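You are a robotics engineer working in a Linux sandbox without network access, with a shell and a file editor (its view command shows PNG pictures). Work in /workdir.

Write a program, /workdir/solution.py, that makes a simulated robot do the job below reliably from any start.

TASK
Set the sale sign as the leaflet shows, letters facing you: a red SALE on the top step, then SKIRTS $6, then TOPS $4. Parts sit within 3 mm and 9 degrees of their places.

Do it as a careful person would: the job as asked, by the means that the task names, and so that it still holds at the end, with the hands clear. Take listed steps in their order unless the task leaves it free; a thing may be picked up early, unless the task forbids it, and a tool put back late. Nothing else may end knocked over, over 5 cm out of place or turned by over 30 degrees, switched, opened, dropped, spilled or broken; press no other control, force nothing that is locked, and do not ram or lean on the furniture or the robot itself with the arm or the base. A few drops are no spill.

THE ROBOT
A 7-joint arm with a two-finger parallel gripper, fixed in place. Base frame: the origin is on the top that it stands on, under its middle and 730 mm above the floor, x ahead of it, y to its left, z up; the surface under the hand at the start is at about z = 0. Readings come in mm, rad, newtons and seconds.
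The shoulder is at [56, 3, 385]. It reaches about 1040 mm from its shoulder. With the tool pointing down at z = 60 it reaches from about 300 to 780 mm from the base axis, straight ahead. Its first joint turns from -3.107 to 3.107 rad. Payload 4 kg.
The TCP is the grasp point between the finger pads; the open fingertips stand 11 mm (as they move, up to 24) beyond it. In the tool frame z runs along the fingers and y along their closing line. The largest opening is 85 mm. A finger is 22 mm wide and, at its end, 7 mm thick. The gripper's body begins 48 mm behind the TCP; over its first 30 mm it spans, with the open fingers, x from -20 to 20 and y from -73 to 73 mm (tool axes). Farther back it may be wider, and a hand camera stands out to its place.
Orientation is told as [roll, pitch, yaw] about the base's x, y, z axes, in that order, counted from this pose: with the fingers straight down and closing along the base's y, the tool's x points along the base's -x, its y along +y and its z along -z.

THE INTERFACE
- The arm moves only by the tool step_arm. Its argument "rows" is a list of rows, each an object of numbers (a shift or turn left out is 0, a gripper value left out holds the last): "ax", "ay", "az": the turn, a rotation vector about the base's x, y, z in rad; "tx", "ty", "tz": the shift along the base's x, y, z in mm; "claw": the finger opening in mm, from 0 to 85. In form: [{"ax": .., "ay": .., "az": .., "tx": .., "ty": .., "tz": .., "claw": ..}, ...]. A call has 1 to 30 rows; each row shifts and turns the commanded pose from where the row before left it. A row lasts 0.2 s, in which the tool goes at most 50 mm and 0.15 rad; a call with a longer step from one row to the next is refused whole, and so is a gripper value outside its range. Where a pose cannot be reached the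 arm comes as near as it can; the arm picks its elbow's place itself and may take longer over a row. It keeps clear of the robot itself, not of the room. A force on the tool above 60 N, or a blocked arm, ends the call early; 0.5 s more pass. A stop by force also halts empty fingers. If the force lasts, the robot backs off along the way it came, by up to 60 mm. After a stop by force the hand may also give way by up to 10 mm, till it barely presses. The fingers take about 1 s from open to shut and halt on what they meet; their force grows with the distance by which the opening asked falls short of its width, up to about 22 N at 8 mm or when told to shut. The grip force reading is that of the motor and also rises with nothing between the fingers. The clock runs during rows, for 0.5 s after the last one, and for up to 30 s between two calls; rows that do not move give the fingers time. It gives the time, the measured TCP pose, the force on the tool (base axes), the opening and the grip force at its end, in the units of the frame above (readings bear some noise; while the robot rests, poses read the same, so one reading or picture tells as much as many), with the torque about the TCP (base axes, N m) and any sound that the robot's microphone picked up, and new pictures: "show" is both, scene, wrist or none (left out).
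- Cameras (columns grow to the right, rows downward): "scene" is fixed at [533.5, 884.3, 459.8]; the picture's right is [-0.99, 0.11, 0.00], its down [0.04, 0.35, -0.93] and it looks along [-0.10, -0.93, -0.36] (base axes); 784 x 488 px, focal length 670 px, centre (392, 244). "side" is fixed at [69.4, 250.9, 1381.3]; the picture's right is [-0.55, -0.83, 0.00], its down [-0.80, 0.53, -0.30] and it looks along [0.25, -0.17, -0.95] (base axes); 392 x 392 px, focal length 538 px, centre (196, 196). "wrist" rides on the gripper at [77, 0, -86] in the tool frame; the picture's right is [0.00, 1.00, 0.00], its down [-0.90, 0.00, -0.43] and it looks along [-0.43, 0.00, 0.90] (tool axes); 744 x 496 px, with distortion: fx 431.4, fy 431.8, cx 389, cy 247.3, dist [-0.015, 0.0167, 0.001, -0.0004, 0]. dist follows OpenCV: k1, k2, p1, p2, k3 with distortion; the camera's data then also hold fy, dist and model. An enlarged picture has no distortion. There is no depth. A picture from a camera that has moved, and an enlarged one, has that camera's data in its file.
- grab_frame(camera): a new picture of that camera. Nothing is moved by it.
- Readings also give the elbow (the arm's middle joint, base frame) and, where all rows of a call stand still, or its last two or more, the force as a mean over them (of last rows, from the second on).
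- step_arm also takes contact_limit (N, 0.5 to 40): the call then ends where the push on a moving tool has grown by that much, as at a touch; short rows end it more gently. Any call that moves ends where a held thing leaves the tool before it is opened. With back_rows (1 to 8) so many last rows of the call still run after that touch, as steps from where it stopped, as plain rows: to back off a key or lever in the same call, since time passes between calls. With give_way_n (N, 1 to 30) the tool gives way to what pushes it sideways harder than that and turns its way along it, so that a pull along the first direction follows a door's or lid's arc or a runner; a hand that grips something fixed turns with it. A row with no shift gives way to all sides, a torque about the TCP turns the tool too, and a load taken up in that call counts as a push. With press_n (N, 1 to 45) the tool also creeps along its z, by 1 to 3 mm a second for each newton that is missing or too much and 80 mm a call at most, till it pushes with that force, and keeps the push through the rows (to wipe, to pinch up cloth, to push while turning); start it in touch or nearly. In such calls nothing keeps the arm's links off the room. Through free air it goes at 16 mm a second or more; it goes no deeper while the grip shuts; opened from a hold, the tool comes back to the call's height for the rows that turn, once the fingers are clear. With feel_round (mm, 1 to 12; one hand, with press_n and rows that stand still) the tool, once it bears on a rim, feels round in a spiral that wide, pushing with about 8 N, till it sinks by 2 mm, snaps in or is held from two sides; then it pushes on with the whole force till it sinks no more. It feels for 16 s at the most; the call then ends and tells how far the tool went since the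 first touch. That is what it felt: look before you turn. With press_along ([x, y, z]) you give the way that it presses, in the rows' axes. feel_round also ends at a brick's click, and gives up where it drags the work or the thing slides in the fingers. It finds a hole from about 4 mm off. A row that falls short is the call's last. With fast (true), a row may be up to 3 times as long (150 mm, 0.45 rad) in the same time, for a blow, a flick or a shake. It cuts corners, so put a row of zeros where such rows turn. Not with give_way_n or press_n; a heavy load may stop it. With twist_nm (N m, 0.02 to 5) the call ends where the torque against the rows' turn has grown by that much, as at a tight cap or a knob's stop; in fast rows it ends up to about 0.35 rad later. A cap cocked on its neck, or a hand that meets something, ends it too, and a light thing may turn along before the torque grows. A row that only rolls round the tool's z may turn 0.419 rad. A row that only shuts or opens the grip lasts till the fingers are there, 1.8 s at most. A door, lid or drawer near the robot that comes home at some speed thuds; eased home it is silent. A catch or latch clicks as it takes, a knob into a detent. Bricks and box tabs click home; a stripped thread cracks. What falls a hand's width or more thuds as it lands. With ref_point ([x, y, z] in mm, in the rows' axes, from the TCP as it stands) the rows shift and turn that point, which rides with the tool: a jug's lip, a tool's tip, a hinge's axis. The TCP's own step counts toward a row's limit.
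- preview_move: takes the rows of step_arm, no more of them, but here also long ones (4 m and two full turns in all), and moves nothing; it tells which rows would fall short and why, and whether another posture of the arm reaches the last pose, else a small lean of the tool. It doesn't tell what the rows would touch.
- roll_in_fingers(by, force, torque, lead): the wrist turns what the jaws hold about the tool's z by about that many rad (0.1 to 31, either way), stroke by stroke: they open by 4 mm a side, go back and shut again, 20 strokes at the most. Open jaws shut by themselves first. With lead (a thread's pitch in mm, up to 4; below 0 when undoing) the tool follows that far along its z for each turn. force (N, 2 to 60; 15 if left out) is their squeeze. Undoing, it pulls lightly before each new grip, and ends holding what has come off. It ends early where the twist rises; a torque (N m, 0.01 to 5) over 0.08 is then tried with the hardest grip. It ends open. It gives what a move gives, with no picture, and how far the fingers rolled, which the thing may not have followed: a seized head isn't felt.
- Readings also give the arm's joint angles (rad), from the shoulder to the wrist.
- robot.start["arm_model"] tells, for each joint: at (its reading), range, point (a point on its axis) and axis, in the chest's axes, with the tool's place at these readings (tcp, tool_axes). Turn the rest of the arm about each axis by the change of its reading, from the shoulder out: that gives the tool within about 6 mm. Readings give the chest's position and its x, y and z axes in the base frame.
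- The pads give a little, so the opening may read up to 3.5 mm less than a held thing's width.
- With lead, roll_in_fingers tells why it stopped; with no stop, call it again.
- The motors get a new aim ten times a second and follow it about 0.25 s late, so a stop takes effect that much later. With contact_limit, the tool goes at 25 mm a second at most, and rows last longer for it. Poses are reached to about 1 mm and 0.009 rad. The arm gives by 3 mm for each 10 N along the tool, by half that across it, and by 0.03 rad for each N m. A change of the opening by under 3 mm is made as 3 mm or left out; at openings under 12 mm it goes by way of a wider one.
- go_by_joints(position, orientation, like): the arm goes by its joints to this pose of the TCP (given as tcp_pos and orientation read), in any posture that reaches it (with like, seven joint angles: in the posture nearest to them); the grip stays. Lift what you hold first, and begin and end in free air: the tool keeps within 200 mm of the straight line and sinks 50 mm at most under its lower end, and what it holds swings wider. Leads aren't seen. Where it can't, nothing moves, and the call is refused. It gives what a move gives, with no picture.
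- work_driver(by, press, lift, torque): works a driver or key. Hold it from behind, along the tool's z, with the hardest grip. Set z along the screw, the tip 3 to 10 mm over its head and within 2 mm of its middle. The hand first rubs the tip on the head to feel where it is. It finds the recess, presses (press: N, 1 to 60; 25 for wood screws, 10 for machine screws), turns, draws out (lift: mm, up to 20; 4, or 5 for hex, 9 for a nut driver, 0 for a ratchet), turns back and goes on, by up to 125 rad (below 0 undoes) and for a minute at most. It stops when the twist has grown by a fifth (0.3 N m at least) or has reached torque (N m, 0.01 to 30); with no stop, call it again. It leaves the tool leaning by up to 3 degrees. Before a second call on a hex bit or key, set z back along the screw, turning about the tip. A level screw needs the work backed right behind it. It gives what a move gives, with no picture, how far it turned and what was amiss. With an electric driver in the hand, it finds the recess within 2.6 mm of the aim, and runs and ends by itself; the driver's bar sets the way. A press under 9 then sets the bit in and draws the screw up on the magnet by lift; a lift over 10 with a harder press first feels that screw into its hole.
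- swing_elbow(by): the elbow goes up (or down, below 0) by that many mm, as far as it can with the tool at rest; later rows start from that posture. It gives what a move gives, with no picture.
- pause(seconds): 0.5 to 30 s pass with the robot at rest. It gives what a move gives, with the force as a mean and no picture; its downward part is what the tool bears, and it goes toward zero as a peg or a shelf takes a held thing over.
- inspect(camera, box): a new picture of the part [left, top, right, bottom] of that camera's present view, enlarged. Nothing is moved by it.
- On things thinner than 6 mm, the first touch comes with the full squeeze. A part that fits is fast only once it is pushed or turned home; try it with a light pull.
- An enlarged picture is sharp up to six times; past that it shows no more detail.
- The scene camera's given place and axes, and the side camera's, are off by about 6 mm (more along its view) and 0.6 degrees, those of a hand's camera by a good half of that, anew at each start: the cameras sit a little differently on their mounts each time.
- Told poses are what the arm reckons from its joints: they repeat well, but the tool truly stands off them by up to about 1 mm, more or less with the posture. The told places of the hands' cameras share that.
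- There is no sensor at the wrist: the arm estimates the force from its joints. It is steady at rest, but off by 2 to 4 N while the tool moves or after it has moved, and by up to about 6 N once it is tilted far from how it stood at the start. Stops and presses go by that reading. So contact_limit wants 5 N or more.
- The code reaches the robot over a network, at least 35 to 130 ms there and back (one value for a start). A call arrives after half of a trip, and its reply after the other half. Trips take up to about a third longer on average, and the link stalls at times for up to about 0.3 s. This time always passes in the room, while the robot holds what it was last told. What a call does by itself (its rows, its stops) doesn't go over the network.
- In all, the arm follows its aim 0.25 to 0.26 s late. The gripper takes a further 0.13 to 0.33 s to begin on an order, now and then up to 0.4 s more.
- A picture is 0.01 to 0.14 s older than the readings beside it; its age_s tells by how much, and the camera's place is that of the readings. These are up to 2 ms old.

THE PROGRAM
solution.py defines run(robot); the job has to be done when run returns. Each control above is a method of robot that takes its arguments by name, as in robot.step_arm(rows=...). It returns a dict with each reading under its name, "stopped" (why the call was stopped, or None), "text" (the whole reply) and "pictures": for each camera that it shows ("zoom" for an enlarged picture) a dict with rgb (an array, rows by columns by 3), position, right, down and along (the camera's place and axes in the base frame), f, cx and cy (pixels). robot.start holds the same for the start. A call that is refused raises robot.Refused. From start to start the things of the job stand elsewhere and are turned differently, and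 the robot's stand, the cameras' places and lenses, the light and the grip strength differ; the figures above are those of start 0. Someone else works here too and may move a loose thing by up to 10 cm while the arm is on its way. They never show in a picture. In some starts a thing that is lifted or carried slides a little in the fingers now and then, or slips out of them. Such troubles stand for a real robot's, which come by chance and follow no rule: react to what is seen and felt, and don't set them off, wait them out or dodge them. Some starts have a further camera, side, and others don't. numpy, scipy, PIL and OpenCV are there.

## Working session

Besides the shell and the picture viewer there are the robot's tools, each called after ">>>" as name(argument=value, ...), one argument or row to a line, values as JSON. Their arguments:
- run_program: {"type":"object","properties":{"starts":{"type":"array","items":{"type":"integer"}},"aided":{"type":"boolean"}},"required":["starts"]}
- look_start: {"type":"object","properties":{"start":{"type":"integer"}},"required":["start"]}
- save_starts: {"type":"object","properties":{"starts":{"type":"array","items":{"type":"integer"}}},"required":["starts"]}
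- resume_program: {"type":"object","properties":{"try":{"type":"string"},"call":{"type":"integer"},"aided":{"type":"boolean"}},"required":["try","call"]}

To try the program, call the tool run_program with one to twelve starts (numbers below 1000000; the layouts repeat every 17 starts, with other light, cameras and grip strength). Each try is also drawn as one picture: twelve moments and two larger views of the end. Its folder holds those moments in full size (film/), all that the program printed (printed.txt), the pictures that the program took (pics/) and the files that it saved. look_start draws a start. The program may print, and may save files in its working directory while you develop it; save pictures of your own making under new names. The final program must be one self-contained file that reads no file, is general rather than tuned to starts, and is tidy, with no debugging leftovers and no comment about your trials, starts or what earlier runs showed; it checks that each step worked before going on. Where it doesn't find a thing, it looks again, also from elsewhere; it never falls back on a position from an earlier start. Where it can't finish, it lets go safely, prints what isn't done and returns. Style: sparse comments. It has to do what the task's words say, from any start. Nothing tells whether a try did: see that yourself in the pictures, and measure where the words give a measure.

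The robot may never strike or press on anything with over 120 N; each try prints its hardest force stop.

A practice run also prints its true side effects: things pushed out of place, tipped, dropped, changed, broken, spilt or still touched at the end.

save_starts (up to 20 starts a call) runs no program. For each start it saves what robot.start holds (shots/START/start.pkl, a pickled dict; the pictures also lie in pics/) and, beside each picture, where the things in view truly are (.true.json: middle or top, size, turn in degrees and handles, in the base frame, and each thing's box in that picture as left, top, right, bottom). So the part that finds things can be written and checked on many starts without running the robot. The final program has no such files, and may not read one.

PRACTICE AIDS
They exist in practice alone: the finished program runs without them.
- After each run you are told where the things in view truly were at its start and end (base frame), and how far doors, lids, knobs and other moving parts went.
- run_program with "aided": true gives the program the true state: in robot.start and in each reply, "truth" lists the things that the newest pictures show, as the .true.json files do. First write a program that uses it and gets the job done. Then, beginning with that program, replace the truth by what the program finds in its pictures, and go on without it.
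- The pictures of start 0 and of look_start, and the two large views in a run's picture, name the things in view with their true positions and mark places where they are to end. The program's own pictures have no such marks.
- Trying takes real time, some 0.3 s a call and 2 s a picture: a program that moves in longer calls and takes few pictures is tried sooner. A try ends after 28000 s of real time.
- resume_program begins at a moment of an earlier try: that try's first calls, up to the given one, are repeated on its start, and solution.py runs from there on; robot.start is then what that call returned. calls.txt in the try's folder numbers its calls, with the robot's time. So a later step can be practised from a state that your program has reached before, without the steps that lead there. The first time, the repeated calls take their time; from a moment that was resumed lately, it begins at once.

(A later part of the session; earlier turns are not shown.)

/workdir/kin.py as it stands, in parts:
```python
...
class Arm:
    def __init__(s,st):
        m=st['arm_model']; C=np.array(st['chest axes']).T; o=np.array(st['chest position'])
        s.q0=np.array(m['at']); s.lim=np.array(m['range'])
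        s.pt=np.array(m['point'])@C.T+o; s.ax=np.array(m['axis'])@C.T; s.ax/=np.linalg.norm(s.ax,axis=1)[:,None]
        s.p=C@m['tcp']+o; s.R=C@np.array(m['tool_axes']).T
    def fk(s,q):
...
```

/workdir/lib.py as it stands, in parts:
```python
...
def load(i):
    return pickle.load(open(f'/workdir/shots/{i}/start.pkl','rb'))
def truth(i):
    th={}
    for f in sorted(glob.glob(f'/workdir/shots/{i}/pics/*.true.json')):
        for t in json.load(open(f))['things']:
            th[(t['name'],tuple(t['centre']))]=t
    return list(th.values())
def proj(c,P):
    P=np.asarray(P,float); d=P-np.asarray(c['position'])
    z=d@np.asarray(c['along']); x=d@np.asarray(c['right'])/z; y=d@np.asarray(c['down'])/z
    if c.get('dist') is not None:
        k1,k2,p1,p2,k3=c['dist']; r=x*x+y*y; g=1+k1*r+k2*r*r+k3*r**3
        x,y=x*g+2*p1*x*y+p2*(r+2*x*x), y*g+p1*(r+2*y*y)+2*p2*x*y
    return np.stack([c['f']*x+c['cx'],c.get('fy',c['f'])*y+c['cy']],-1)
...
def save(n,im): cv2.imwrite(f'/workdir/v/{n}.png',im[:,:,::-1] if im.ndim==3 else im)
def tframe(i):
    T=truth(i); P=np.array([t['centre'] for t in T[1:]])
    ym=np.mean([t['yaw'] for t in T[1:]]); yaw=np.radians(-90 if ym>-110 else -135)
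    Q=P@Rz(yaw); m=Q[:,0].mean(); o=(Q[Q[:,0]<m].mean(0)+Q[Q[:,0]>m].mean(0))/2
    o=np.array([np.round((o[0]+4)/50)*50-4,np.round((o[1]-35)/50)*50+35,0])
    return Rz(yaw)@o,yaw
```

>>> run_program(
  starts=[5],
  aided=true,
)

```text
start 5: the program ran to its end; ended at 48 s after 37 calls; force stops 0; side effects: none; picture: runs/004_start5/film.png
truly, at the start (base frame, mm): sign block middle [389.0, 158.0, 28.0], turned -89.0 degrees; letter tile middle [268.0, -133.0, 27.0], turned -86.0 degrees; letter tile middle [326.0, -129.0, 27.0], turned -86.0 degrees; letter tile middle [329.0, -172.0, 27.0], turned -86.0 degrees; letter tile middle [384.0, -125.0, 27.0], turned -86.0 degrees; letter tile middle [403.0, 468.0, 27.0], turned -90.0 degrees; letter tile middle [346.0, 512.0, 27.0], turned -90.0 degrees; letter tile middle [404.0, 511.0, 27.0], turned -90.0 degrees; letter tile middle [287.0, 426.0, 27.0], turned -90.0 degrees; letter tile middle [274.0, -219.0, 27.0], turned -86.0 degrees; letter tile middle [287.0, 383.0, 27.0], turned -90.0 degrees; price tile middle [323.0, -86.0, 27.0], turned -86.0 degrees; price tile middle [345.0, 383.0, 27.0], turned -90.0 degrees; letter tile middle [403.0, 425.0, 27.0], turned -90.0 degrees; letter tile middle [265.0, -90.0, 27.0], turned -86.0 degrees; letter tile middle [387.0, -168.0, 27.0], turned -86.0 degrees
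truly, at the end (base frame, mm): sign block middle [389.0, 158.0, 28.0], turned -89.0 degrees; letter tile middle [268.0, -133.0, 27.0], turned -86.0 degrees; letter tile middle [326.0, -129.0, 27.0], turned -86.0 degrees; letter tile middle [329.0, -172.0, 27.0], turned -86.0 degrees; letter tile middle [384.0, -125.0, 27.0], turned -86.0 degrees; letter tile middle [403.0, 468.0, 27.0], turned -90.0 degrees; letter tile middle [437.0, 214.0, 67.0], turned -89.0 degrees; letter tile middle [404.0, 511.0, 27.0], turned -90.0 degrees; letter tile middle [287.0, 426.0, 27.0], turned -90.0 degrees; letter tile middle [274.0, -219.0, 27.0], turned -86.0 degrees; letter tile middle [287.0, 383.0, 27.0], turned -90.0 degrees; price tile middle [323.0, -86.0, 27.0], turned -86.0 degrees; price tile middle [345.0, 383.0, 27.0], turned -90.0 degrees; letter tile middle [403.0, 425.0, 27.0], turned -90.0 degrees; letter tile middle [265.0, -90.0, 27.0], turned -86.0 degrees; letter tile middle [387.0, -168.0, 27.0], turned -86.0 degrees
0.5] w 30.4 0.0 None
like [ 1.5   1.22  0.97  1.31 -1.03  1.13 -2.  ]
J t 26.4 err [0.2 0.  0.3] [ 0.   2.  -3.8] q [ 1.5   1.18  0.93  1.33 -0.98  1.11 -2.01] elz 540.9 F [-1.5, -0.4, -0.2] w 30.4 0.0 None
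M t 27.7 err [0.  0.2 0. ] [ 0.   2.  -3.8] q [ 1.5   1.19  0.93  1.33 -0.99  1.1  -2.01] elz 534.9 F [-2.3, 0.7, -0.5] w 24.4 0.0 None
M t 28.5 err [0.  0.3 0.1] [ 0.   2.  -3.8] q [ 1.5   1.19  0.93  1.33 -0.99  1.1  -2.01] elz 534.9 F [-2.3, 0.6, -0.5] w 24.4 0.1 None
M t 29.2 err [-0.3  0.2  0. ] [ 0.   2.  -3.8] q [ 1.5   1.19  0.93  1.33 -0.99  1.1  -2.01] elz 534.9 F [-2.3, 0.7, -0.4] w 24.4 0.0 None
M t 29.9 err [-0.6  0.2  0.1] [ 0.   2.  -3.8] q [ 1.5   1.19  0.93  1.33 -0.99  1.1  -2.01] elz 534.9 F [-2.2, 0.6, -0.5] w 24.4 0.1 None
M t 30.7 err [-0.6 -0.1  0.1] [ 0.   2.  -3.8] q [ 1.5   1.19  0.93  1.33 -0.99  1.1  -2.01] elz 534.9 F [-2.3, 0.6, -0.4] w 24.4 0.0 None
M t 31.5 err [0.4 0.1 0. ] [ 0.   2.  -3.8] q [ 1.49  1.2   0.93  1.33 -0.99  1.1  -2.01] elz 534.9 F [-2.3, 0.7, -0.1] w 24.4 0.0 None
M t 32.2 err [-0.1 -0.2 -0.2] [ 0.   2.  -3.8] q [ 1.5   1.19  0.92  1.33 -0.99  1.1  -2.01] elz 535.0 F [-1.7, 1.1, -0.5] w 24.4 0.1 None
M t 33.6 err [-0.2  0.  -0.6] [ 0.01  4.   -3.8 ] q [ 1.48  1.24  0.89  1.33 -1.02  1.04 -2.  ] elz 515.0 F [-0.3, 1.3, 0.7] w 24.4 0.0 None
M t 35.0 err [-0.2 -0.2  0.4] [ 0.01  4.   -3.8 ] q [ 1.48  1.24  0.89  1.33 -1.02  1.05 -2.  ] elz 516.0 F [-0.2, 1.4, 0.4] w 8.0 28.2 None
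M t 36.4 err [-0.2 -0.3  0. ] [ 0.   2.  -3.8] q [ 1.49  1.21  0.9   1.33 -0.99  1.07 -2.01] elz 528.0 F [-0.7, 1.0, -0.9] w 8.0 27.6 None
M t 37.6 err [-0.4 -0.4  0.1] [ 0.   2.  -3.8] q [ 1.51  1.07  0.98  1.31 -0.9   1.22 -2.06] elz 580.9 F [-0.8, 0.5, -1.3] w 8.0 27.7 None
like [ 1.26  1.22  1.42  1.89 -1.28  1.33 -0.99]
J t 41.5 err [-0.02 -0.06 -0.1 ] [ 2.    0.03 -3.25] q [ 1.28  1.15  1.39  1.92 -1.22  1.27 -1.01] elz 551.0 F [-0.6, 1.7, -2.1] w 8.0 27.4 None
M t 42.8 err [-0.02 -0.56 -0.3 ] [ 0.    0.   -1.25] q [ 1.25  1.22  1.32  1.93 -1.32  1.22 -0.97] elz 522.0 F [-0.4, 0.7, -0.8] w 8.0 27.8 None
M t 44.9 err [-0.12  0.04  2.1 ] [ 1.97  2.03 -3.25] q [ 1.25  1.25  1.28  1.93 -1.35  1.2  -0.95] elz 512.0 F [-1.9, 1.1, 5.5] w 8.0 27.9 None
M t 46.5 err [-0.12 -0.16  2.1 ] [ 2.    0.03 -3.25] q [ 1.25  1.25  1.28  1.94 -1.35  1.2  -0.95] elz 512.9 F [-0.7, 1.2, 0.7] w 24.8 0.0 None
M t 47.4 err [0.38 0.14 0.8 ] [ 2.03 -1.97 -1.25] q [ 1.27  1.17  1.37  1.92 -1.25  1.25 -1.  ] elz 544.8 F [-1.4, 0.2, -0.9] w 24.8 0.1 None
```

```bash
cd /workdir; head -12 runs/004_start5/printed.txt | cut -c1-200; python3 -c "
from lib import *
d='runs/004_start5/'
def g(n,c='wrist'): return pickle.load(open(d+n+'.pkl','rb'))['r']['pictures'][c]
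save('r',np.vstack([np.hstack([g(n)['rgb'] for n in r]) for r in (('a0','a1'),('a3','a5'),('a7','a8'))]))
z=g('z8','zoom'); print({k:(v if k!='rgb' else v.shape) for k,v in z.items()}); save('z',z['rgb'])
z=g('z10','zoom'); print({k:(v if k!='rgb' else v.shape) for k,v in z.items()}); save('z2',z['rgb'])
"
```

```text
like [ 1.57  1.22  1.23  1.29 -1.13  1.37 -1.96]
J t 11.9 err [0.3 0.3 0.1] [3.99 2.01 5.21] q [ 1.57  1.16  1.17  1.31 -1.06  1.32 -1.97] elz 547.9 F [-2.1, 0.0, -0.8] w 85.3 0.0 None
like [ 1.29  1.22  1.59  2.1  -1.26  1.41 -0.76]
J t 16.2 err [ 0.  -0.8 -0.1] [ 2.09 -4.96  1.75] q [ 1.32  1.2   1.63  2.14 -1.23  1.42 -0.75] elz 533.1 F [-0.1, 1.0, 0.2] w 85.3 0.1 None
like [ 0.48  1.22  1.52  2.15 -1.3   1.34  0.07]
J t 19.3 err [ 0.01 -0.24  0.3 ] [ 0.05 -3.   -0.25] q [ 0.51  1.13  1.5   2.18 -1.24  1.28  0.06] elz 557.0 F [0.0, 1.6, -0.5] w 85.3 0.1 None
M t 21.7 err [ 0.   0.7 -0.6] [-1.95 -3.03 -2.25] q [ 1.32  1.19  1.62  2.13 -1.22  1.41 -0.76] elz 535.0 F [-1.4, 0.7, -0.4] w 30.4 0.1 None
M t 24.2 err [-0.6  0.1 -0.1] [-5.   -0.01  5.2 ] q [ 1.63  1.35  1.52  1.31 -1.35  1.58 -1.89] elz 468.9 F [-1.0, -0.9, -0.5] w 30.4 0.0 None
like [ 1.5   1.22  0.97  1.31 -1.03  1.13 -2.  ]
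J t 26.4 err [0.2 0.  0.3] [ 0.   2.  -3.8] q [ 1.5   1.18  0.93  1.33 -0.98  1.11 -2.01] elz 540.9 F [-1.5, -0.4, -0.2] w 30.4 0.0 None
M t 27.7 err [0.  0.2 0. ] [ 0.   2.  -3.8] q [ 1.5   1.19  0.93  1.33 -0.99  1.1  -2.01] elz 534.9 F [-2.3, 0.7, -0.5] w 24.4 0.0 None
M t 28.5 err [0.  0.3 0.1] [ 0.   2.  -3.8] q [ 1.5   1.19  0.93  1.33 -0.99  1.1  -2.01] elz 534.9 F [-2.3, 0.6, -0.5] w 24.4 0.1 None
{'position': array([-100.9,  887.9,  486.6]), 'right': array([-0.8223, -0.5691,  0.    ]), 'down': array([-0.2341,  0.3382, -0.9115]), 'along': array([ 0.5187, -0.7495, -0.4113]), 'f': 1635.7, 'cx': 499.4, 'cy': 361.1, 'age_s': 0.049, 'rgb': (488, 784, 3)}
{'position': array([439.4, 137. , 217.8]), 'right': array([-9.999e-01, -1.500e-02, -9.000e-04]), 'down': array([-0.0139,  0.9018,  0.4321]), 'along': array([-0.0056,  0.432 , -0.9019]), 'f': 1065.9, 'cx': 344.4, 'cy': 367.7, 'age_s': 0.026, 'rgb': (500, 744, 3)}
```

View /workdir/v/r.png

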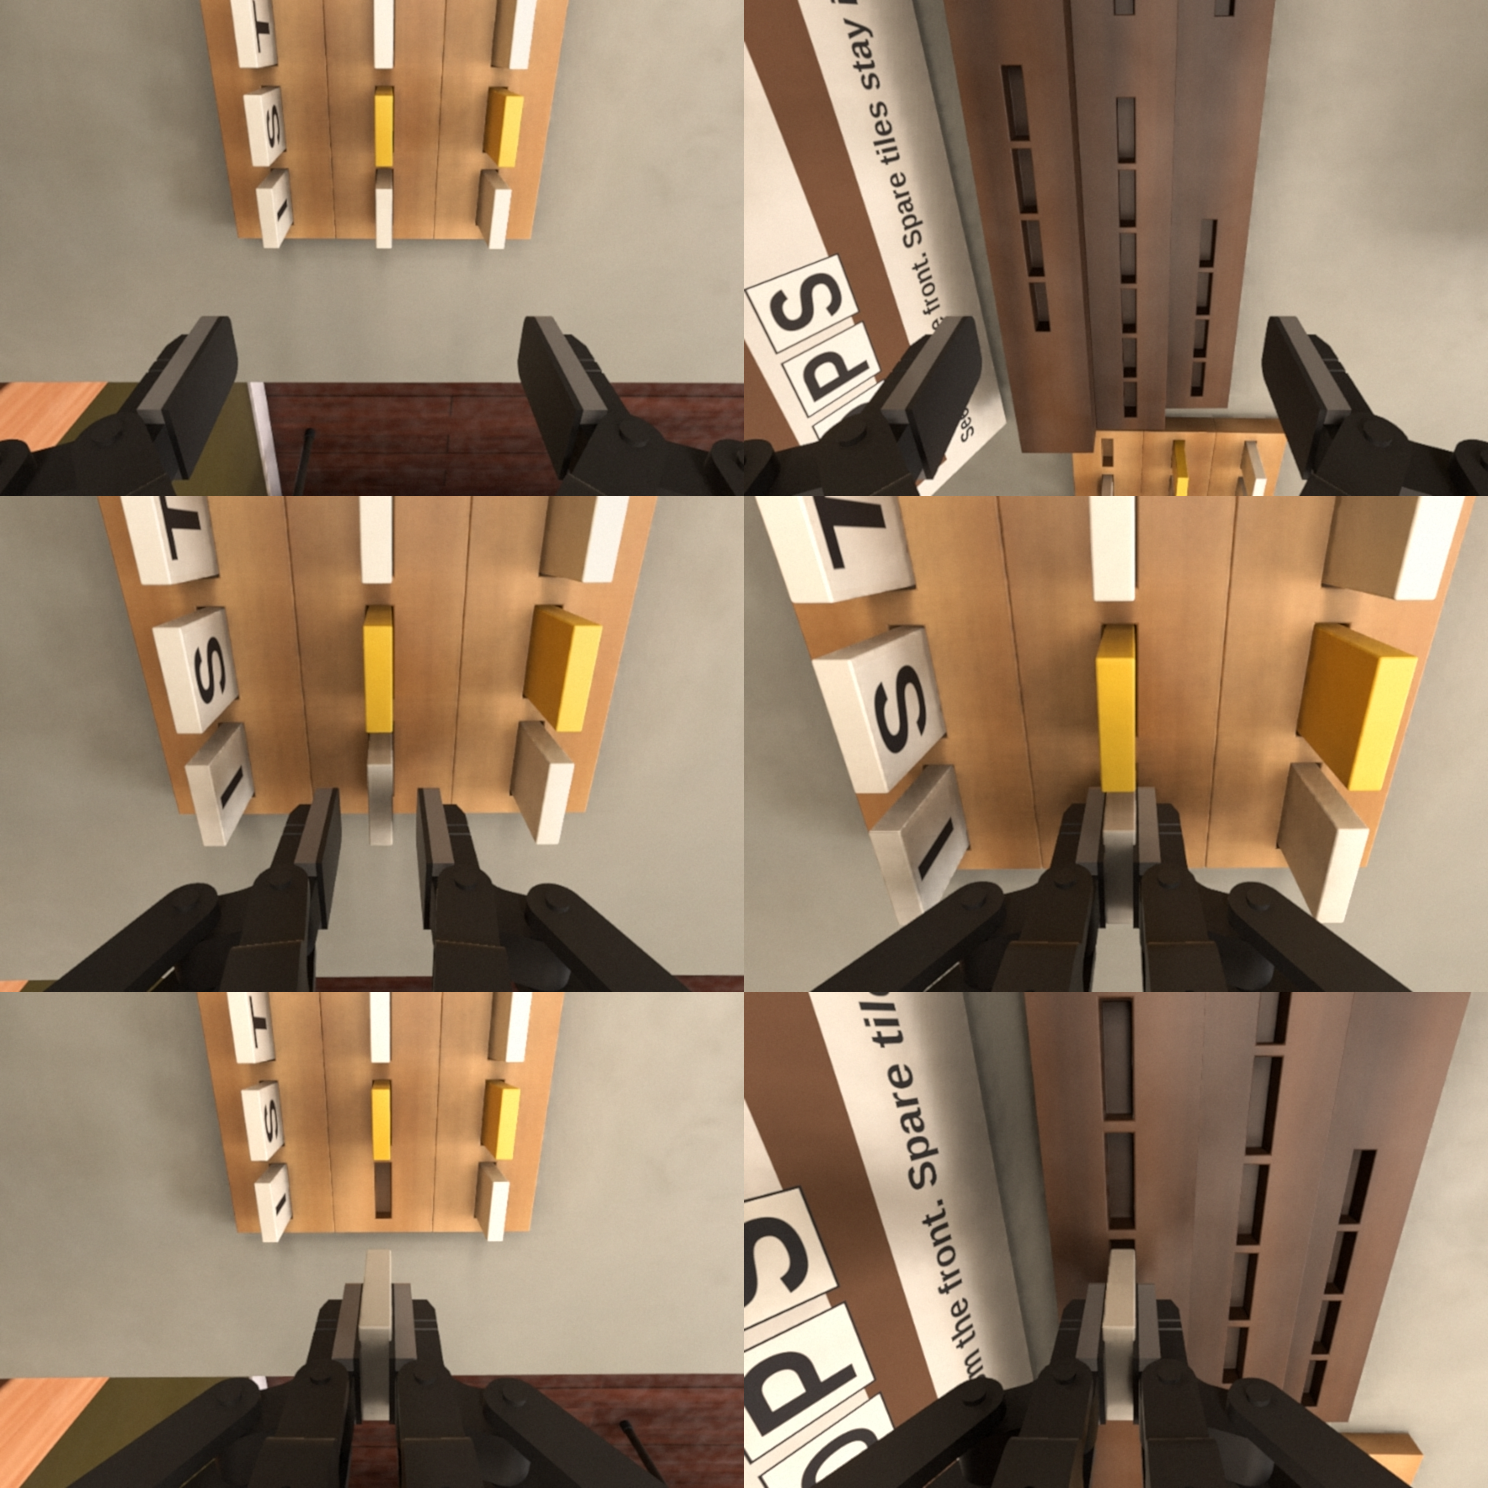

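View /workdir/v/z.png

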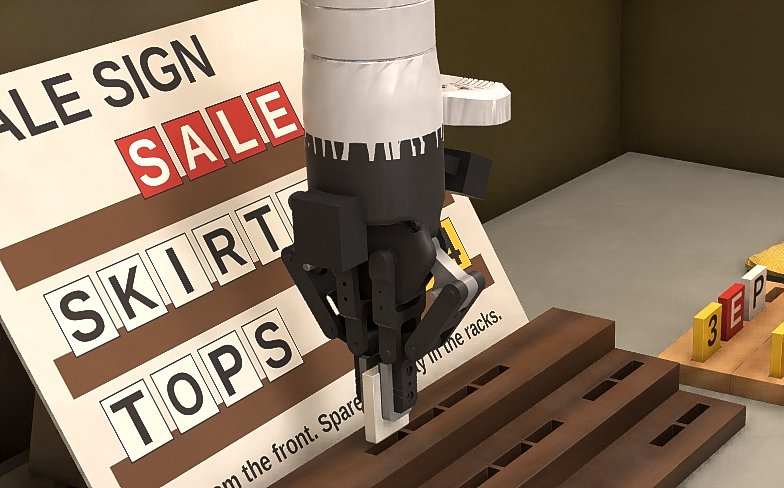

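```bash
mkdir -p /workdir/src; cd /workdir; cat > src/a_head.py <<'E'
"""Sets the sale sign: reads the tiles in the racks and stands them in the slots of the stepped block."""
import itertools

import cv2
import numpy as np
from scipy.spatial.transform import Rotation

# The sign, top step first: (colour, glyph, step, column counted from the middle).
SIGN = ([("red", g, 0, k - 1.5) for k, g in enumerate("SALE")]
        + [("white", g, 1, k - 4) for k, g in enumerate("SKIRTS")]
        + [("yellow", "$", 1, 3), ("yellow", "6", 1, 4)]
        + [("white", g, 2, k - 4) for k, g in enumerate("TOPS")]
        + [("yellow", "$", 2, 3), ("yellow", "4", 2, 4)])

# Sizes in mm. In the frame of a tile or a holder x runs to the reader's right, y away from the reader.
TILE = np.array([32.0, 8.0, 44.0])
SLOT = np.array([33.5, 9.5, 11.0])
UP = np.array([0.0, 0.0, 1.0])
DOWNWARD = np.diag([-1.0, 1.0, -1.0])


class Trouble(Exception):
    pass


def rot(vector):
    return Rotation.from_rotvec(np.asarray(vector, float)).as_matrix()


def rotvec(matrix):
    return Rotation.from_matrix(matrix).as_rotvec()


def spin(axis, angle):
    """Rotation about a unit axis, for one angle or an array of them."""
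    x, y, z = axis
    k = np.array([[0, -z, y], [z, 0, -x], [-y, x, 0]], float)
    a = np.asarray(angle, float)[..., None, None]
    return np.eye(3) + np.sin(a) * k + (1 - np.cos(a)) * (k @ k)


def rx(angle):
    return spin((1, 0, 0), angle)


def ry(angle):
    return spin((0, 1, 0), angle)


def rz(angle):
    return spin((0, 0, 1), angle)


def unit(v):
    return v / np.maximum(np.linalg.norm(v, axis=-1, keepdims=True), 1e-9)


def wrap(angle):
    return (angle + np.pi) % (2 * np.pi) - np.pi


def pose(p=(0, 0, 0), R=None):
    p = np.asarray(p, float)
    R = np.eye(3) if R is None else R
    T = np.zeros(np.broadcast_shapes(p.shape[:-1], R.shape[:-2]) + (4, 4))
    T[..., :3, :3], T[..., :3, 3], T[..., 3, 3] = R, p, 1
    return T


def inv(T):
    return np.linalg.inv(T)


def apply(T, points):
    return np.asarray(points, float) @ np.swapaxes(T[..., :3, :3], -1, -2) + (
        T[..., None, :3, 3] if T.ndim > 2 else T[:3, 3])


def shifted(T, shift):
    return pose(shift) @ T


def nudged(T, step):
    """T shifted by step[:3] and turned by step[3:], both in its own axes."""
    return T @ pose(step[:3], rot(step[3:]))


def heading(T):
    return np.arctan2(T[1, 0], T[0, 0])


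def apart(A, B):
    return np.linalg.norm(A[:3, 3] - B[:3, 3]), np.linalg.norm(rotvec(A[:3, :3].T @ B[:3, :3]))


def box_distance(points, low, high):
    d = np.maximum(np.asarray(low, float) - points, points - np.asarray(high, float))
    return np.linalg.norm(np.maximum(d, 0), axis=-1) + np.minimum(d.max(-1), 0)


E
cat > src/b_arm.py <<'E'
# Balls that cover the hand: x, y, z in the tool frame and radius.
HAND = np.array([[0, 0, -250, 42], [0, 0, -200, 42], [0, 0, -150, 42], [0, 0, -100, 42], [55, 25, -165, 30],
                 [55, -25, -165, 30], [82, 0, -97, 20], [-52, 0, -100, 28], [0, 48, -62, 18], [0, -48, -62, 18],
                 [0, 22, -28, 20], [0, -22, -28, 20], [0, 16, 10, 14], [0, -16, 10, 14]], float)
FAR = 5000.0


class Arm:
    """Kinematics, and postures and paths that keep clear of the shelf, the walls and the robot's stand."""

    def __init__(self, start):
        model = start["arm_model"]
        chest = pose(start["chest position"], np.array(start["chest axes"], float).T)
        self.zero = np.array(model["at"])
        self.limits = np.array(model["range"])
        self.points = apply(chest, model["point"])
        self.axes = unit(np.array(model["axis"]) @ chest[:3, :3].T)
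        self.tool = chest @ pose(model["tcp"], Rotation.from_matrix(np.array(model["tool_axes"]).T).as_matrix())
        self.shoulder = np.array([*self.points[0, :2], self.points[1, 2]])
        self.upper = np.linalg.norm(self.points[3] - self.points[1])
        self.fore = np.linalg.norm(self.points[5] - self.points[3])
        self.hand = np.linalg.norm(self.tool[:3, 3] - self.points[5])
        self.bench = None

    def forward(self, q):
        q = np.atleast_2d(q)
        T = pose(np.zeros((len(q), 3)))
        points, axes = [], []
        for k in range(7):
            points.append(T[:, :3, :3] @ self.points[k] + T[:, :3, 3])
            axes.append(T[:, :3, :3] @ self.axes[k])
            R = spin(self.axes[k], q[:, k] - self.zero[k])
            T = T @ pose(self.points[k] - R @ self.points[k], R)
        return T @ self.tool, np.stack(points, 1), np.stack(axes, 1)

    def follow(self, q, T, rounds=4):
        """The joints nearest to q that give the poses T, and whether they do."""
        q = np.array(np.atleast_2d(q))
        for k in range(rounds + 1):
            now, points, axes = self.forward(q)
            miss = np.hstack([(T[..., :3, 3] - now[:, :3, 3]) / 300,
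                              rotvec(T[..., :3, :3] @ now[:, :3, :3].transpose(0, 2, 1))])
            if k < rounds:
                J = np.concatenate([np.cross(axes, now[:, None, :3, 3] - points) / 300, axes], 2)
                step = J @ np.linalg.solve(J.transpose(0, 2, 1) @ J + 1e-5 * np.eye(6), miss[..., None])
                q += np.clip(step[..., 0], -0.3, 0.3)
        inside = np.all((q > self.limits[:, 0] + 0.02) & (q < self.limits[:, 1] - 0.02), 1)
        return q, inside & (q[:, 3] > 0.25) & (np.abs(miss).max(1) < 2e-3)

    def inverse(self, T, elbow_height):
        """Joints with the elbow swung to the left, down to the given height."""
        wrist = T[:, :3, 3] - self.hand * T[:, :3, 2] - self.shoulder
        d = np.linalg.norm(wrist, axis=1, keepdims=True)
        n = wrist / d
        a = np.clip((self.upper ** 2 - self.fore ** 2 + d * d) / (2 * d), 0, self.upper - 1)
        radius = np.sqrt(self.upper ** 2 - a * a)
        left = unit(np.cross(UP, n))
        up = np.cross(n, left)
        c = np.clip((elbow_height[:, None] - self.shoulder[2] - a * n[:, 2:]) / (radius * up[:, 2:] + 1e-9), -1, 1)
        elbow = a * n + radius * (c * up + np.sqrt(1 - c * c) * left)

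        def polar(v):
            return np.arctan2(v[:, 1], v[:, 0]), np.arctan2(np.hypot(v[:, 0], v[:, 1]), v[:, 2])

        q1, q2 = polar(elbow)
        R = rz(q1) @ ry(q2)
        q3, q4 = polar(np.einsum("nji,nj->ni", R, wrist - elbow))
        R = R @ rz(q3) @ ry(q4)
        q5, q6 = polar(np.einsum("nji,nj->ni", R, T[:, :3, 2]))
        R = R @ rz(q5) @ ry(q6)
        q7, _ = polar(np.einsum("nji,nj->ni", R, -T[:, :3, 0]))
        return self.follow(np.stack([q1, q2, -q3, q4, -q5, q6, -q7], 1), T)

    def room(self, q, floor=None):
        """Least gap between the arm and what is around it; below floor the bench counts as filled."""
        T, points, _ = self.forward(q)
        t = np.linspace(0, 1, 7)[None, 1:, None]
        upper = points[:, 1:2] + t * (points[:, 3:4] - points[:, 1:2])
        fore = points[:, 3:4] + t * (points[:, 5:6] - points[:, 3:4])
        balls = np.concatenate([upper, fore, apply(T, HAND[:, :3])], 1)
        radii = np.r_[50, 50, 50, 50, 52, 68, 52, 46, 46, 44, 44, 52, HAND[:, 3]]
        mast = np.hypot(balls[..., 0] + 59, balls[..., 1] - 160) - 35
        column = np.hypot(np.linalg.norm(balls[..., :2] - self.shoulder[:2], axis=-1),
                          np.maximum(balls[..., 2] - self.shoulder[2], 0)) - 55
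        column[:, :6] = FAR
        gaps = [mast, column, box_distance(balls, (-90, -115, 0), (120, 215, 106)) + 12, balls[..., 2] + 25]
        if floor is not None:
            gaps.append(balls[..., 2] - floor + 15)
        if self.bench is not None:
            b = apply(inv(self.bench), balls)
            leaflet = np.maximum((135 + 0.6 * b[..., 2] - b[..., 1]) / 1.17,
                                 box_distance(b, (-230, 0, 0), (260, FAR, 265)))
            gaps += [box_distance(b, (-FAR, -55, 655), (FAR, FAR, FAR)), 360 - b[..., 1], 690 - b[..., 0], leaflet + 10]
        return (np.min(gaps, 0) - radii).min(1)

    def postures(self, T, stroke=0.0):
        """For each pose the roomiest joints and their room, also with the tool lowered by stroke."""
        T = T.reshape(-1, 4, 4)
        extra = np.array([0, -50, 50, 110, 190])
        many = np.repeat(T, len(extra), 0)
        q, ok = self.inverse(many, np.minimum(440 + 0.55 * many[:, 2, 3], 550) + np.tile(extra, len(T)))
        room = np.where(ok, self.room(q), -FAR)
        for part in (0.5, 1.0) if stroke else ():
            low, ok = self.follow(q, shifted(many, -UP * stroke * part))
            room = np.minimum(room, np.where(ok, self.room(low), -FAR))
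        room = room.reshape(len(T), -1)
        best = np.argmax(np.minimum(room, 35) - np.abs(extra) / 100, 1)
        rows = np.arange(len(T))
        return q.reshape(len(T), -1, 7)[rows, best], room[rows, best]

    def path(self, a, b, floor):
        """Joint waypoints from a to b."""
        need = min(20.0, self.room(np.array([a, b]), floor).min() - 4)

        def free(p, q):
            return self.room(np.linspace(p, q, int(np.abs(q - p).max() / 0.04) + 2), floor).min() >= need

        if free(a, b):
            return [b]
        rng = np.random.default_rng(0)
        low = np.maximum(np.minimum(a, b) - 0.5, self.limits[:, 0] + 0.05)
        high = np.minimum(np.maximum(a, b) + 0.5, self.limits[:, 1] - 0.05)
        vias = np.vstack([np.clip((a + b) / 2 + rng.normal(0, s, (150, 7)), low, high) for s in (0.05, 0.12, 0.3)])
        vias = vias[self.room(vias, floor) >= need + 5]
        for via in vias[np.argsort(np.linalg.norm(vias - (a + b) / 2, axis=1))][:60]:
            if free(a, via) and free(via, b):
                return [via, b]
        trees = [[[a]], [[b]]]
        for k in range(6000):
            aim = rng.uniform(low, high) if k < 2000 else rng.uniform(*self.limits.T * 0.97)
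            ends = []
            for tree in trees[::1 if k % 2 else -1]:
                branch = tree[np.argmin(np.linalg.norm(np.array([t[-1] for t in tree]) - aim, axis=1))]
                if not ends:
                    aim = branch[-1] + (aim - branch[-1]) * min(1, 0.5 / np.abs(aim - branch[-1]).max())
                if not free(branch[-1], aim):
                    break
                tree.append(branch + [aim])
                ends.append(tree[-1])
            if len(ends) == 2:
                way, out = trees[0][-1] + trees[1][-1][-2::-1], [a]
                while len(way) > 1:
                    way = way[next(j for j in range(len(way) - 1, 0, -1) if j == 1 or free(way[0], way[j])):]
                    out.append(way[0])
                return out[1:]
        raise Trouble("no clear way for the arm")


E
cat > t_arm.py <<'E'
exec(open('src/a_head.py').read()+open('src/b_arm.py').read())
import lib,time
np.set_printoptions(precision=2,suppress=True,linewidth=200)
for i in range(17):
    s=lib.load(i); a=Arm(s); o,yaw=lib.tframe(i); a.bench=pose(o,rz(yaw))
    q0=np.array(s['joint angles'])
    T=a.bench@pose([-100,0,230],rz(np.pi)@DOWNWARD)
    q,r=a.postures(T); t=time.time(); p=a.path(q0,q[0],110)
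    P=np.array([q0]+p)
    print(i,'room0',a.room(q0,110),'goal',r,'n',len(p),'len',np.abs(np.diff(P,axis=0)).max(1).sum().round(1),'t',round(time.time()-t,1))
    tr=lib.truth(i); out=[]
    leans=np.radians(np.arange(-40,41,5))
    def rng_(B,p):
        T=B@pose(np.array(p)+[0,0,60],ry(leans)@rz(np.pi)@DOWNWARD); q,r=a.postures(T,60)
        return ''.join('#' if x>15 else '+' if x>5 else '.' if x>-1000 else ' ' for x in r)
    for t in tr[1:]:
        z=rng_(pose(t['centre'],rz(np.radians(t['yaw']))),[0,0,22])
        if z[6:11]!='#####': print('     tile',np.round(apply(inv(a.bench),t['centre'])[:2]),'|'+z+'|')
    b=tr[0]; B=pose([*b['centre'][:2],0],rz(np.radians(b['yaw'])))
    for c,g,st,k in SIGN:
        z=rng_(B,[37*k,50-50*st,89-20*st])
        if z[6:11]!='#####': print('     slot',g,st,'|'+z+'|')
E
python3 t_arm.py
```

```text
0 room0 [5.38] goal [63.5] n 4 len 5.4 t 0.1
     tile [288. -58.] |.             ###|
     tile [288.  -0.] |####.      ######|
     tile [330.  -0.] |##.      ########|
     tile [-359.   55.] |       ##########|
     tile [374. -58.] |           ######|
     tile [244.  -0.] |######      .####|
     tile [244. -58.] |##.             +|
     slot S 1 |##########       |
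     slot $ 1 |#######          |
     slot 6 1 |#####            |
     slot $ 2 |#####.           |
     slot 4 2 |####             |
1 room0 [119.61] goal [63.5] n 1 len 3.8 t 0.0
     tile [287. -58.] |###.       .#####|
     tile [-326.   57.] |       ##########|
     tile [-372.    2.] |       ##########|
     tile [-369.   60.] |        #########|
     tile [373. -58.] |.       #########|
     tile [245. -58.] |#####        ####|
     slot 6 1 |####### #########|
     slot T 2 |....+..+#########|
     slot O 2 |.+##..+##########|
     slot S 2 |#...#####.#######|
2 room0 [14.04] goal [36.13] n 1 len 1.1 t 0.0
     tile [273. -62.] |         .#######|
     tile [230. -58.] |#.         ######|
3 room0 [-4.46] goal [63.5] n 1 len 0.8 t 0.0
     tile [245. -58.] |       .#########|
4 room0 [44.22] goal [63.5] n 3 len 5.8 t 0.1
     tile [287. -59.] |#.        #######|
     tile [374. -59.] |      .##########|
     tile [244. -58.] |###.       ######|
5 room0 [32.82] goal [36.16] n 1 len 3.0 t 0.0
     tile [287. -67.] |         ########|
     tile [244. -70.] |           ######|
6 room0 [18.5] goal [36.1] n 1 len 0.8 t 0.0
     tile [288. -58.] |         ########|
     tile [245. -58.] |          #######|
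     slot $ 2 |#########.  .####|
     slot 4 2 |########   ######|
7 room0 [5.72] goal [63.5] n 2 len 4.3 t 0.0
     tile [275. -75.] |         .#######|
     tile [232. -74.] |#.         ######|
8 room0 [60.18] goal [63.5] n 5 len 6.5 t 0.1
     tile [245. -58.] |       .#########|
9 room0 [13.42] goal [36.06] n 1 len 1.5 t 0.0
     tile [287. -80.] |          #######|
     tile [373. -79.] |       ##########|
     tile [243. -23.] |##..   ##########|
     tile [244. -81.] |           ######|
10 room0 [31.62] goal [63.5] n 4 len 5.2 t 0.1
     tile [288. -58.] |.             ###|
     tile [288.  -0.] |####.      ######|
     tile [330.  -0.] |##.      ########|
     tile [-364.   63.] |       ##########|
     tile [374. -58.] |           ######|
     tile [244.  -0.] |######      #####|
     tile [244. -58.] |##.             +|
     slot $ 1 |##########.      |
     slot 6 1 |#########        |
     slot $ 2 |########.        |
     slot 4 2 |#######          |
11 room0 [55.52] goal [63.5] n 1 len 3.7 t 0.0
     tile [285. -80.] |.          ######|
     tile [371. -84.] |        #########|
     tile [241. -79.] |##.          ####|
12 room0 [13.33] goal [36.05] n 1 len 1.1 t 0.0
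     tile [288. -58.] |         ########|
     tile [245. -58.] |          #######|
13 room0 [17.66] goal [63.5] n 1 len 0.7 t 0.0
     tile [280. -70.] |           ######|
     tile [280. -12.] |        #########|
     tile [323. -12.] |       ##########|
     tile [367. -69.] |        #########|
     tile [237. -13.] |#.        #######|
     tile [237. -71.] |             ####|
     slot $ 2 |#####         .##|
     slot 4 2 |###.         ####|
14 room0 [29.84] goal [36.24] n 3 len 6.6 t 0.1
     tile [288. -58.] |         ########|
     tile [245. -58.] |          #######|
     slot $ 2 |########.     ###|
     slot 4 2 |#######     .####|
15 room0 [36.69] goal [63.5] n 2 len 4.2 t 0.0
     tile [287. -58.] |        #########|
     tile [244. -59.] |#.       ########|
16 room0 [4.38] goal [36.07] n 5 len 6.6 t 0.3
     tile [288. -58.] |         ########|
     tile [245. -58.] |          #######|
```

```bash
cd /workdir; cat > src/x_motion.py <<'E'
import pickle
np.set_printoptions(precision=2,suppress=True,linewidth=200)
class Mover:
    def __init__(s,robot):
        s.robot=robot; s.arm=Arm(robot.start); s.note(robot.start); s.aim=s.tool.copy()
    def note(s,r):
        s.last=r; s.q=np.array(r['joint angles']); s.tool=pose(r['tcp_pos'],Rotation.from_euler('xyz',r['orientation']).as_matrix()@DOWNWARD)
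        if r['stopped']: print('STOP',r['stopped']); s.aim=s.tool.copy()
        return r
    def travel(s,T,stroke=0,floor=110):
        q,room=s.arm.postures(T,stroke)
        if room[0]<-100: raise Trouble('unreachable')
        for w in s.arm.path(s.q,q[0],floor):
            n=int(np.ceil(np.abs(w-s.q).max()/1.6))
            for v in np.linspace(s.q,w,n+1)[1:]:
                P=s.arm.forward(v)[0][0]
                s.aim=P
                s.note(s.robot.go_by_joints(position=P[:3,3].tolist(),orientation=Rotation.from_matrix(P[:3,:3]@DOWNWARD).as_euler('xyz').tolist(),like=v.tolist()))
                if np.abs(s.q-v).max()>0.05: print('posture off',s.q-v)
    def rows(s,T,step=40,claw=None):
        d=T[:3,3]-s.aim[:3,3]; w=rotvec(T[:3,:3]@s.aim[:3,:3].T)
        n=int(max(1,np.ceil(np.linalg.norm(d)/step),np.ceil(np.linalg.norm(w)/.12)))
        row=dict(zip(['tx','ty','tz','ax','ay','az'],(np.r_[d,w]/n).tolist()))
        if claw is not None: row['claw']=claw
        return [row]*n
    def glide(s,T,step=40,claw=None,**k):
        rows=s.rows(T,step,claw); s.aim=T.copy(); return s.note(s.robot.step_arm(rows=rows,**k))
    def snap(s,tag,cam='wrist',box=None):
        r=s.robot.grab_frame(camera=cam) if box is None else s.robot.inspect(camera=cam,box=box)
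        pickle.dump(dict(r=r,last={k:v for k,v in s.last.items() if k!='pictures'}),open(f'{tag}.pkl','wb')); return r
def bench_of(T):
    P=np.array([t['centre'] for t in T if 'tile' in t['name']]); ym=np.mean([t['yaw'] for t in T if 'tile' in t['name']]); yaw=np.radians(-90 if ym>-110 else -135)
    Q=P@rz(yaw); m=Q[:,0].mean(); o=(Q[Q[:,0]<m].mean(0)+Q[Q[:,0]>m].mean(0))/2; o[2]=0
    return pose(rz(yaw)@o,rz(yaw))
E
cat src/a_head.py src/b_arm.py src/x_motion.py - > solution.py <<'E'
def run(robot):
    m=Mover(robot); T=robot.start['truth']; m.arm.bench=B=bench_of(T)
    G=rz(np.pi)@DOWNWARD
    m.travel(B@pose([100,0,200],G)); print(m.last['time'],m.q)
    m.travel(B@pose([330,20,200],G)); m.snap('p0')
    m.travel(B@pose([150,-20,200],rz(np.pi/2)@DOWNWARD)); m.snap('p1')
    m.arm.limits[3,1]=2.56
    for x,leans in ((288,(30,25,20)),(330,(20,15)),(244,(-35,-30,-25))):
        for l in leans:
            P=B@pose([x,-58,49+50],ry(np.radians(l))@G)
            try:
                m.travel(P,50,floor=50)
                print(x,l,'q',m.q,'err',apart(P,m.tool), m.arm.room(m.q))
                print('   ',robot.preview_move(rows=[{'tz':-10}]*5)['text'])
                if l==leans[0]: m.snap(f'h{x}'); m.snap(f's{x}','scene',[440,100,740,300])
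                m.glide(shifted(m.aim,[0,0,50]))
            except (Trouble,robot.Refused) as e: print(x,l,'ERR',e)
    rng=np.random.default_rng(0)
    for k in range(8):
        P=B@pose([rng.uniform(-150,50),rng.uniform(-50,50),170],G); m.travel(P,60); P=shifted(P,[0,0,-50]); m.glide(P); out=[]
        for j in range(5):
            e=P[:3,3]-apply(m.tool,[0,0,0]); out.append(e); m.glide(shifted(m.aim,e))
        e=P[:3,3]-apply(m.tool,[0,0,0]); out.append(e)
        for j in range(3):
            P=shifted(P,[0,0,-3]); m.glide(shifted(m.aim,[0,0,-3]),1.5); out.append(P[:3,3]-m.tool[:3,3])
        print(' '.join('(%.1f %.1f %.1f)'%tuple(e) for e in out), m.last['wrist_force'])
E
```

```text
(no output)
```

>>> run_program(
  starts=[0],
  aided=true,
)

```text
start 0: the program crashed; ended at 2 s after 2 calls; force stops 0; side effects: none; picture: runs/005_start0/film.png
truly, at the start (base frame, mm): sign block middle [366.0, 34.0, 28.0], turned -141.0 degrees; letter tile middle [172.0, -149.0, 27.0], turned -135.0 degrees; letter tile middle [213.0, -190.0, 27.0], turned -135.0 degrees; letter tile middle [183.0, -220.0, 27.0], turned -135.0 degrees; letter tile middle [254.0, -231.0, 27.0], turned -135.0 degrees; letter tile middle [679.0, 197.0, 27.0], turned -134.0 degrees; letter tile middle [667.0, 268.0, 27.0], turned -134.0 degrees; letter tile middle [709.0, 228.0, 27.0], turned -134.0 degrees; letter tile middle [566.0, 247.0, 27.0], turned -134.0 degrees; letter tile middle [111.0, -210.0, 27.0], turned -135.0 degrees; letter tile middle [536.0, 216.0, 27.0], turned -134.0 degrees; price tile middle [244.0, -159.0, 27.0], turned -135.0 degrees; price tile middle [578.0, 176.0, 27.0], turned -134.0 degrees; letter tile middle [649.0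, 166.0, 27.0], turned -134.0 degrees; letter tile middle [203.0, -118.0, 27.0], turned -135.0 degrees; letter tile middle [224.0, -261.0, 27.0], turned -135.0 degrees
truly, at the end (base frame, mm): sign block middle [366.0, 34.0, 28.0], turned -141.0 degrees; letter tile middle [172.0, -149.0, 27.0], turned -135.0 degrees; letter tile middle [213.0, -190.0, 27.0], turned -135.0 degrees; letter tile middle [183.0, -220.0, 27.0], turned -135.0 degrees; letter tile middle [254.0, -231.0, 27.0], turned -135.0 degrees; letter tile middle [679.0, 197.0, 27.0], turned -134.0 degrees; letter tile middle [667.0, 268.0, 27.0], turned -134.0 degrees; letter tile middle [709.0, 228.0, 27.0], turned -134.0 degrees; letter tile middle [566.0, 247.0, 27.0], turned -134.0 degrees; letter tile middle [111.0, -210.0, 27.0], turned -135.0 degrees; letter tile middle [536.0, 216.0, 27.0], turned -134.0 degrees; price tile middle [244.0, -159.0, 27.0], turned -135.0 degrees; price tile middle [578.0, 176.0, 27.0], turned -134.0 degrees; letter tile middle [649.0, 166.0, 27.0], turned -134.0 degrees; letter tile middle [203.0, -118.0, 27.0], turned -135.0 degrees; letter tile middle [224.0, -261.0, 27.0], turned -135.0 degrees
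Traceback (most recent call last):
  File "solution.py", line 286, in run
    m.travel(B@pose([100,0,200],G)); print(m.last['time'],m.q)
    ~~~~~~~~^^^^^^^^^^^^^^^^^^^^^^^
  File "solution.py", line 266, in travel
    s.note(s.robot.go_by_joints(position=P[:3,3].tolist(),orientation=Rotation.from_matrix(P[:3,:3]@DOWNWARD).as_euler('xyz').tolist(),like=v.tolist()))
           ~~~~~~~~~~~~~~~~~~~~^^^^^^^^^^^^^^^^^^^^^^^^^^^^^^^^^^^^^^^^^^^^^^^^^^^^^^^^^^^^^^^^^^^^^^^^^^^^^^^^^^^^^^^^^^^^^^^^^^^^^^^^^^^^^^^^^^^^^^^^
Refused: it found no way there; nothing moved
```

```bash
cd /workdir; cat > t2.py <<'E'
exec(open('src/a_head.py').read()+open('src/b_arm.py').read()+open('src/x_motion.py').read())
import lib
s=lib.load(0); a=Arm(s); a.bench=B=bench_of(lib.truth(0))
q,r=a.postures(B@pose([100,0,200],rz(np.pi)@DOWNWARD)); q0=np.array(s['joint angles'])
for w in a.path(q0,q[0],110):
    print('way',w)
    for v in np.linspace(q0,w,7):
        T,P,_=a.forward(v); print('   ',v,T[0,:3,3],T[0,:3,2],a.room(v,110))
    q0=w
E
python3 t2.py; cat runs/005_start0/calls.txt
```

```text
way [-1.67 -0.8  -1.5   2.03 -0.98  1.25 -2.19]
    [-2.17 -0.75 -1.47  2.09 -0.79  1.26 -2.1 ] [372.91  -8.72 280.57] [ 0. -0. -1.] [5.31]
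    [-2.09 -0.76 -1.47  2.08 -0.82  1.26 -2.12] [383.72  22.25 280.26] [ 0.03  0.   -1.  ] [12.81]
    [-2.01 -0.77 -1.48  2.07 -0.85  1.26 -2.13] [391.38  55.09 280.07] [ 0.05  0.01 -1.  ] [13.85]
    [-1.92 -0.78 -1.48  2.06 -0.89  1.26 -2.15] [395.65  89.46 279.99] [ 0.07  0.03 -1.  ] [18.08]
    [-1.84 -0.78 -1.49  2.05 -0.92  1.25 -2.16] [396.29 125.02 280.02] [ 0.09  0.05 -0.99] [29.99]
    [-1.76 -0.79 -1.5   2.04 -0.95  1.25 -2.17] [393.15 161.39 280.16] [ 0.1   0.07 -0.99] [48.22]
    [-1.67 -0.8  -1.5   2.03 -0.98  1.25 -2.19] [386.06 198.14 280.41] [ 0.12  0.09 -0.99] [41.65]
way [-1.59 -0.3  -1.8   1.85 -0.85  1.36 -2.3 ]
    [-1.67 -0.8  -1.5   2.03 -0.98  1.25 -2.19] [386.06 198.14 280.41] [ 0.12  0.09 -0.99] [41.65]
    [-1.66 -0.72 -1.55  2.   -0.96  1.27 -2.21] [374.89 224.29 295.21] [ 0.08  0.17 -0.98] [39.65]
    [-1.65 -0.63 -1.6   1.97 -0.94  1.29 -2.22] [362.42 248.65 313.16] [ 0.03  0.24 -0.97] [37.64]
    [-1.63 -0.55 -1.65  1.94 -0.91  1.3  -2.24] [348.76 270.78 334.06] [-0.01  0.31 -0.95] [33.94]
    [-1.62 -0.47 -1.7   1.91 -0.89  1.32 -2.26] [334.03 290.24 357.65] [-0.05  0.38 -0.92] [18.56]
    [-1.61 -0.38 -1.75  1.88 -0.87  1.34 -2.28] [318.38 306.67 383.65] [-0.09  0.43 -0.9 ] [9.21]
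    [-1.59 -0.3  -1.8   1.85 -0.85  1.36 -2.3 ] [301.98 319.73 411.69] [-0.13  0.49 -0.86] [9.69]
way [-0.32  0.19 -1.14  2.15 -0.74  1.48 -1.22]
    [-1.59 -0.3  -1.8   1.85 -0.85  1.36 -2.3 ] [301.98 319.73 411.69] [-0.13  0.49 -0.86] [9.69]
    [-1.38 -0.22 -1.69  1.9  -0.83  1.38 -2.12] [246.32 325.92 429.19] [-0.22  0.51 -0.83] [7.77]
    [-1.17 -0.14 -1.58  1.95 -0.81  1.4  -1.94] [192.99 323.77 441.7 ] [-0.33  0.53 -0.78] [32.18]
    [-0.96 -0.05 -1.47  2.   -0.79  1.42 -1.76] [142.96 314.62 449.66] [-0.46  0.51 -0.73] [67.79]
    [-0.74  0.03 -1.36  2.05 -0.78  1.44 -1.58] [ 96.7  299.63 453.8 ] [-0.59  0.46 -0.67] [91.54]
    [-0.53  0.11 -1.25  2.1  -0.76  1.46 -1.4 ] [ 54.41 279.71 455.05] [-0.71  0.38 -0.59] [76.92]
    [-0.32  0.19 -1.14  2.15 -0.74  1.48 -1.22] [ 16.26 255.49 454.42] [-0.82  0.26 -0.51] [47.32]
way [ 0.79  0.41  0.82  2.26 -1.12  1.63 -0.85]
    [-0.32  0.19 -1.14  2.15 -0.74  1.48 -1.22] [ 16.26 255.49 454.42] [-0.82  0.26 -0.51] [47.32]
    [-0.13  0.23 -0.81  2.17 -0.81  1.51 -1.16] [ 47.01 268.05 454.31] [-0.83  0.37 -0.42] [41.72]
    [ 0.05  0.27 -0.49  2.19 -0.87  1.53 -1.1 ] [ 80.98 280.3  446.94] [-0.8   0.47 -0.36] [42.26]
    [ 0.24  0.3  -0.16  2.21 -0.93  1.55 -1.03] [117.35 290.7  432.85] [-0.75  0.58 -0.33] [44.]
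    [ 0.42  0.34  0.17  2.22 -0.99  1.58 -0.97] [155.46 297.56 414.09] [-0.66  0.67 -0.34] [39.65]
    [ 0.61  0.37  0.49  2.24 -1.05  1.6  -0.91] [194.85 299.53 394.25] [-0.55  0.74 -0.38] [40.93]
    [ 0.79  0.41  0.82  2.26 -1.12  1.63 -0.85] [235.1  296.04 378.15] [-0.41  0.79 -0.45] [41.54]
way [ 0.75  1.14  1.82  2.33 -1.09  1.44 -0.75]
    [ 0.79  0.41  0.82  2.26 -1.12  1.63 -0.85] [235.1  296.04 378.15] [-0.41  0.79 -0.45] [41.54]
    [ 0.79  0.53  0.98  2.28 -1.11  1.6  -0.83] [278.95 258.1  323.61] [-0.29  0.77 -0.57] [41.]
    [ 0.78  0.65  1.15  2.29 -1.11  1.57 -0.82] [311.66 206.81 274.43] [-0.19  0.69 -0.7 ] [40.5]
    [ 0.77  0.77  1.32  2.3  -1.1   1.53 -0.8 ] [333.18 145.29 234.75] [-0.11  0.57 -0.81] [46.89]
    [ 0.76  0.9   1.48  2.31 -1.1   1.5  -0.78] [344.37  77.42 207.88] [-0.05  0.41 -0.91] [57.75]
    [ 0.75  1.02  1.65  2.32 -1.1   1.47 -0.76] [346.83   7.54 196.  ] [-0.02  0.21 -0.98] [71.35]
    [ 0.75  1.14  1.82  2.33 -1.09  1.44 -0.75] [342.68 -59.84 200.  ] [-0. -0. -1.] [81.]
1 2.2 s go_by_joints
```

```bash
cd /workdir; python3 -c "
from lib import *
L=[]
for i in (0,3,6,12,13,16,2,5):
    c=load(i)['pictures']['side']; im=c['rgb'].copy()
    for z,col in ((106,(0,255,0)),(500,(0,255,255)),(800,(255,255,0)),(900,(255,128,0)),(950,(255,0,0))):
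        t=np.linspace(0,6.3,30); P=np.stack([-59+35*np.cos(t),160+35*np.sin(t),0*t+z],1)
        cv2.polylines(im,[proj(c,P).round().astype(np.int32)],True,col)
    cv2.polylines(im,[proj(c,[(-90,-115,106),(120,-115,106),(120,215,106),(-90,215,106)]).round().astype(np.int32)],True,(255,0,255))
    L.append(im)
save('r',np.vstack([np.hstack(L[:4]),np.hstack(L[4:])]))
"
```

```text
(no output)
```

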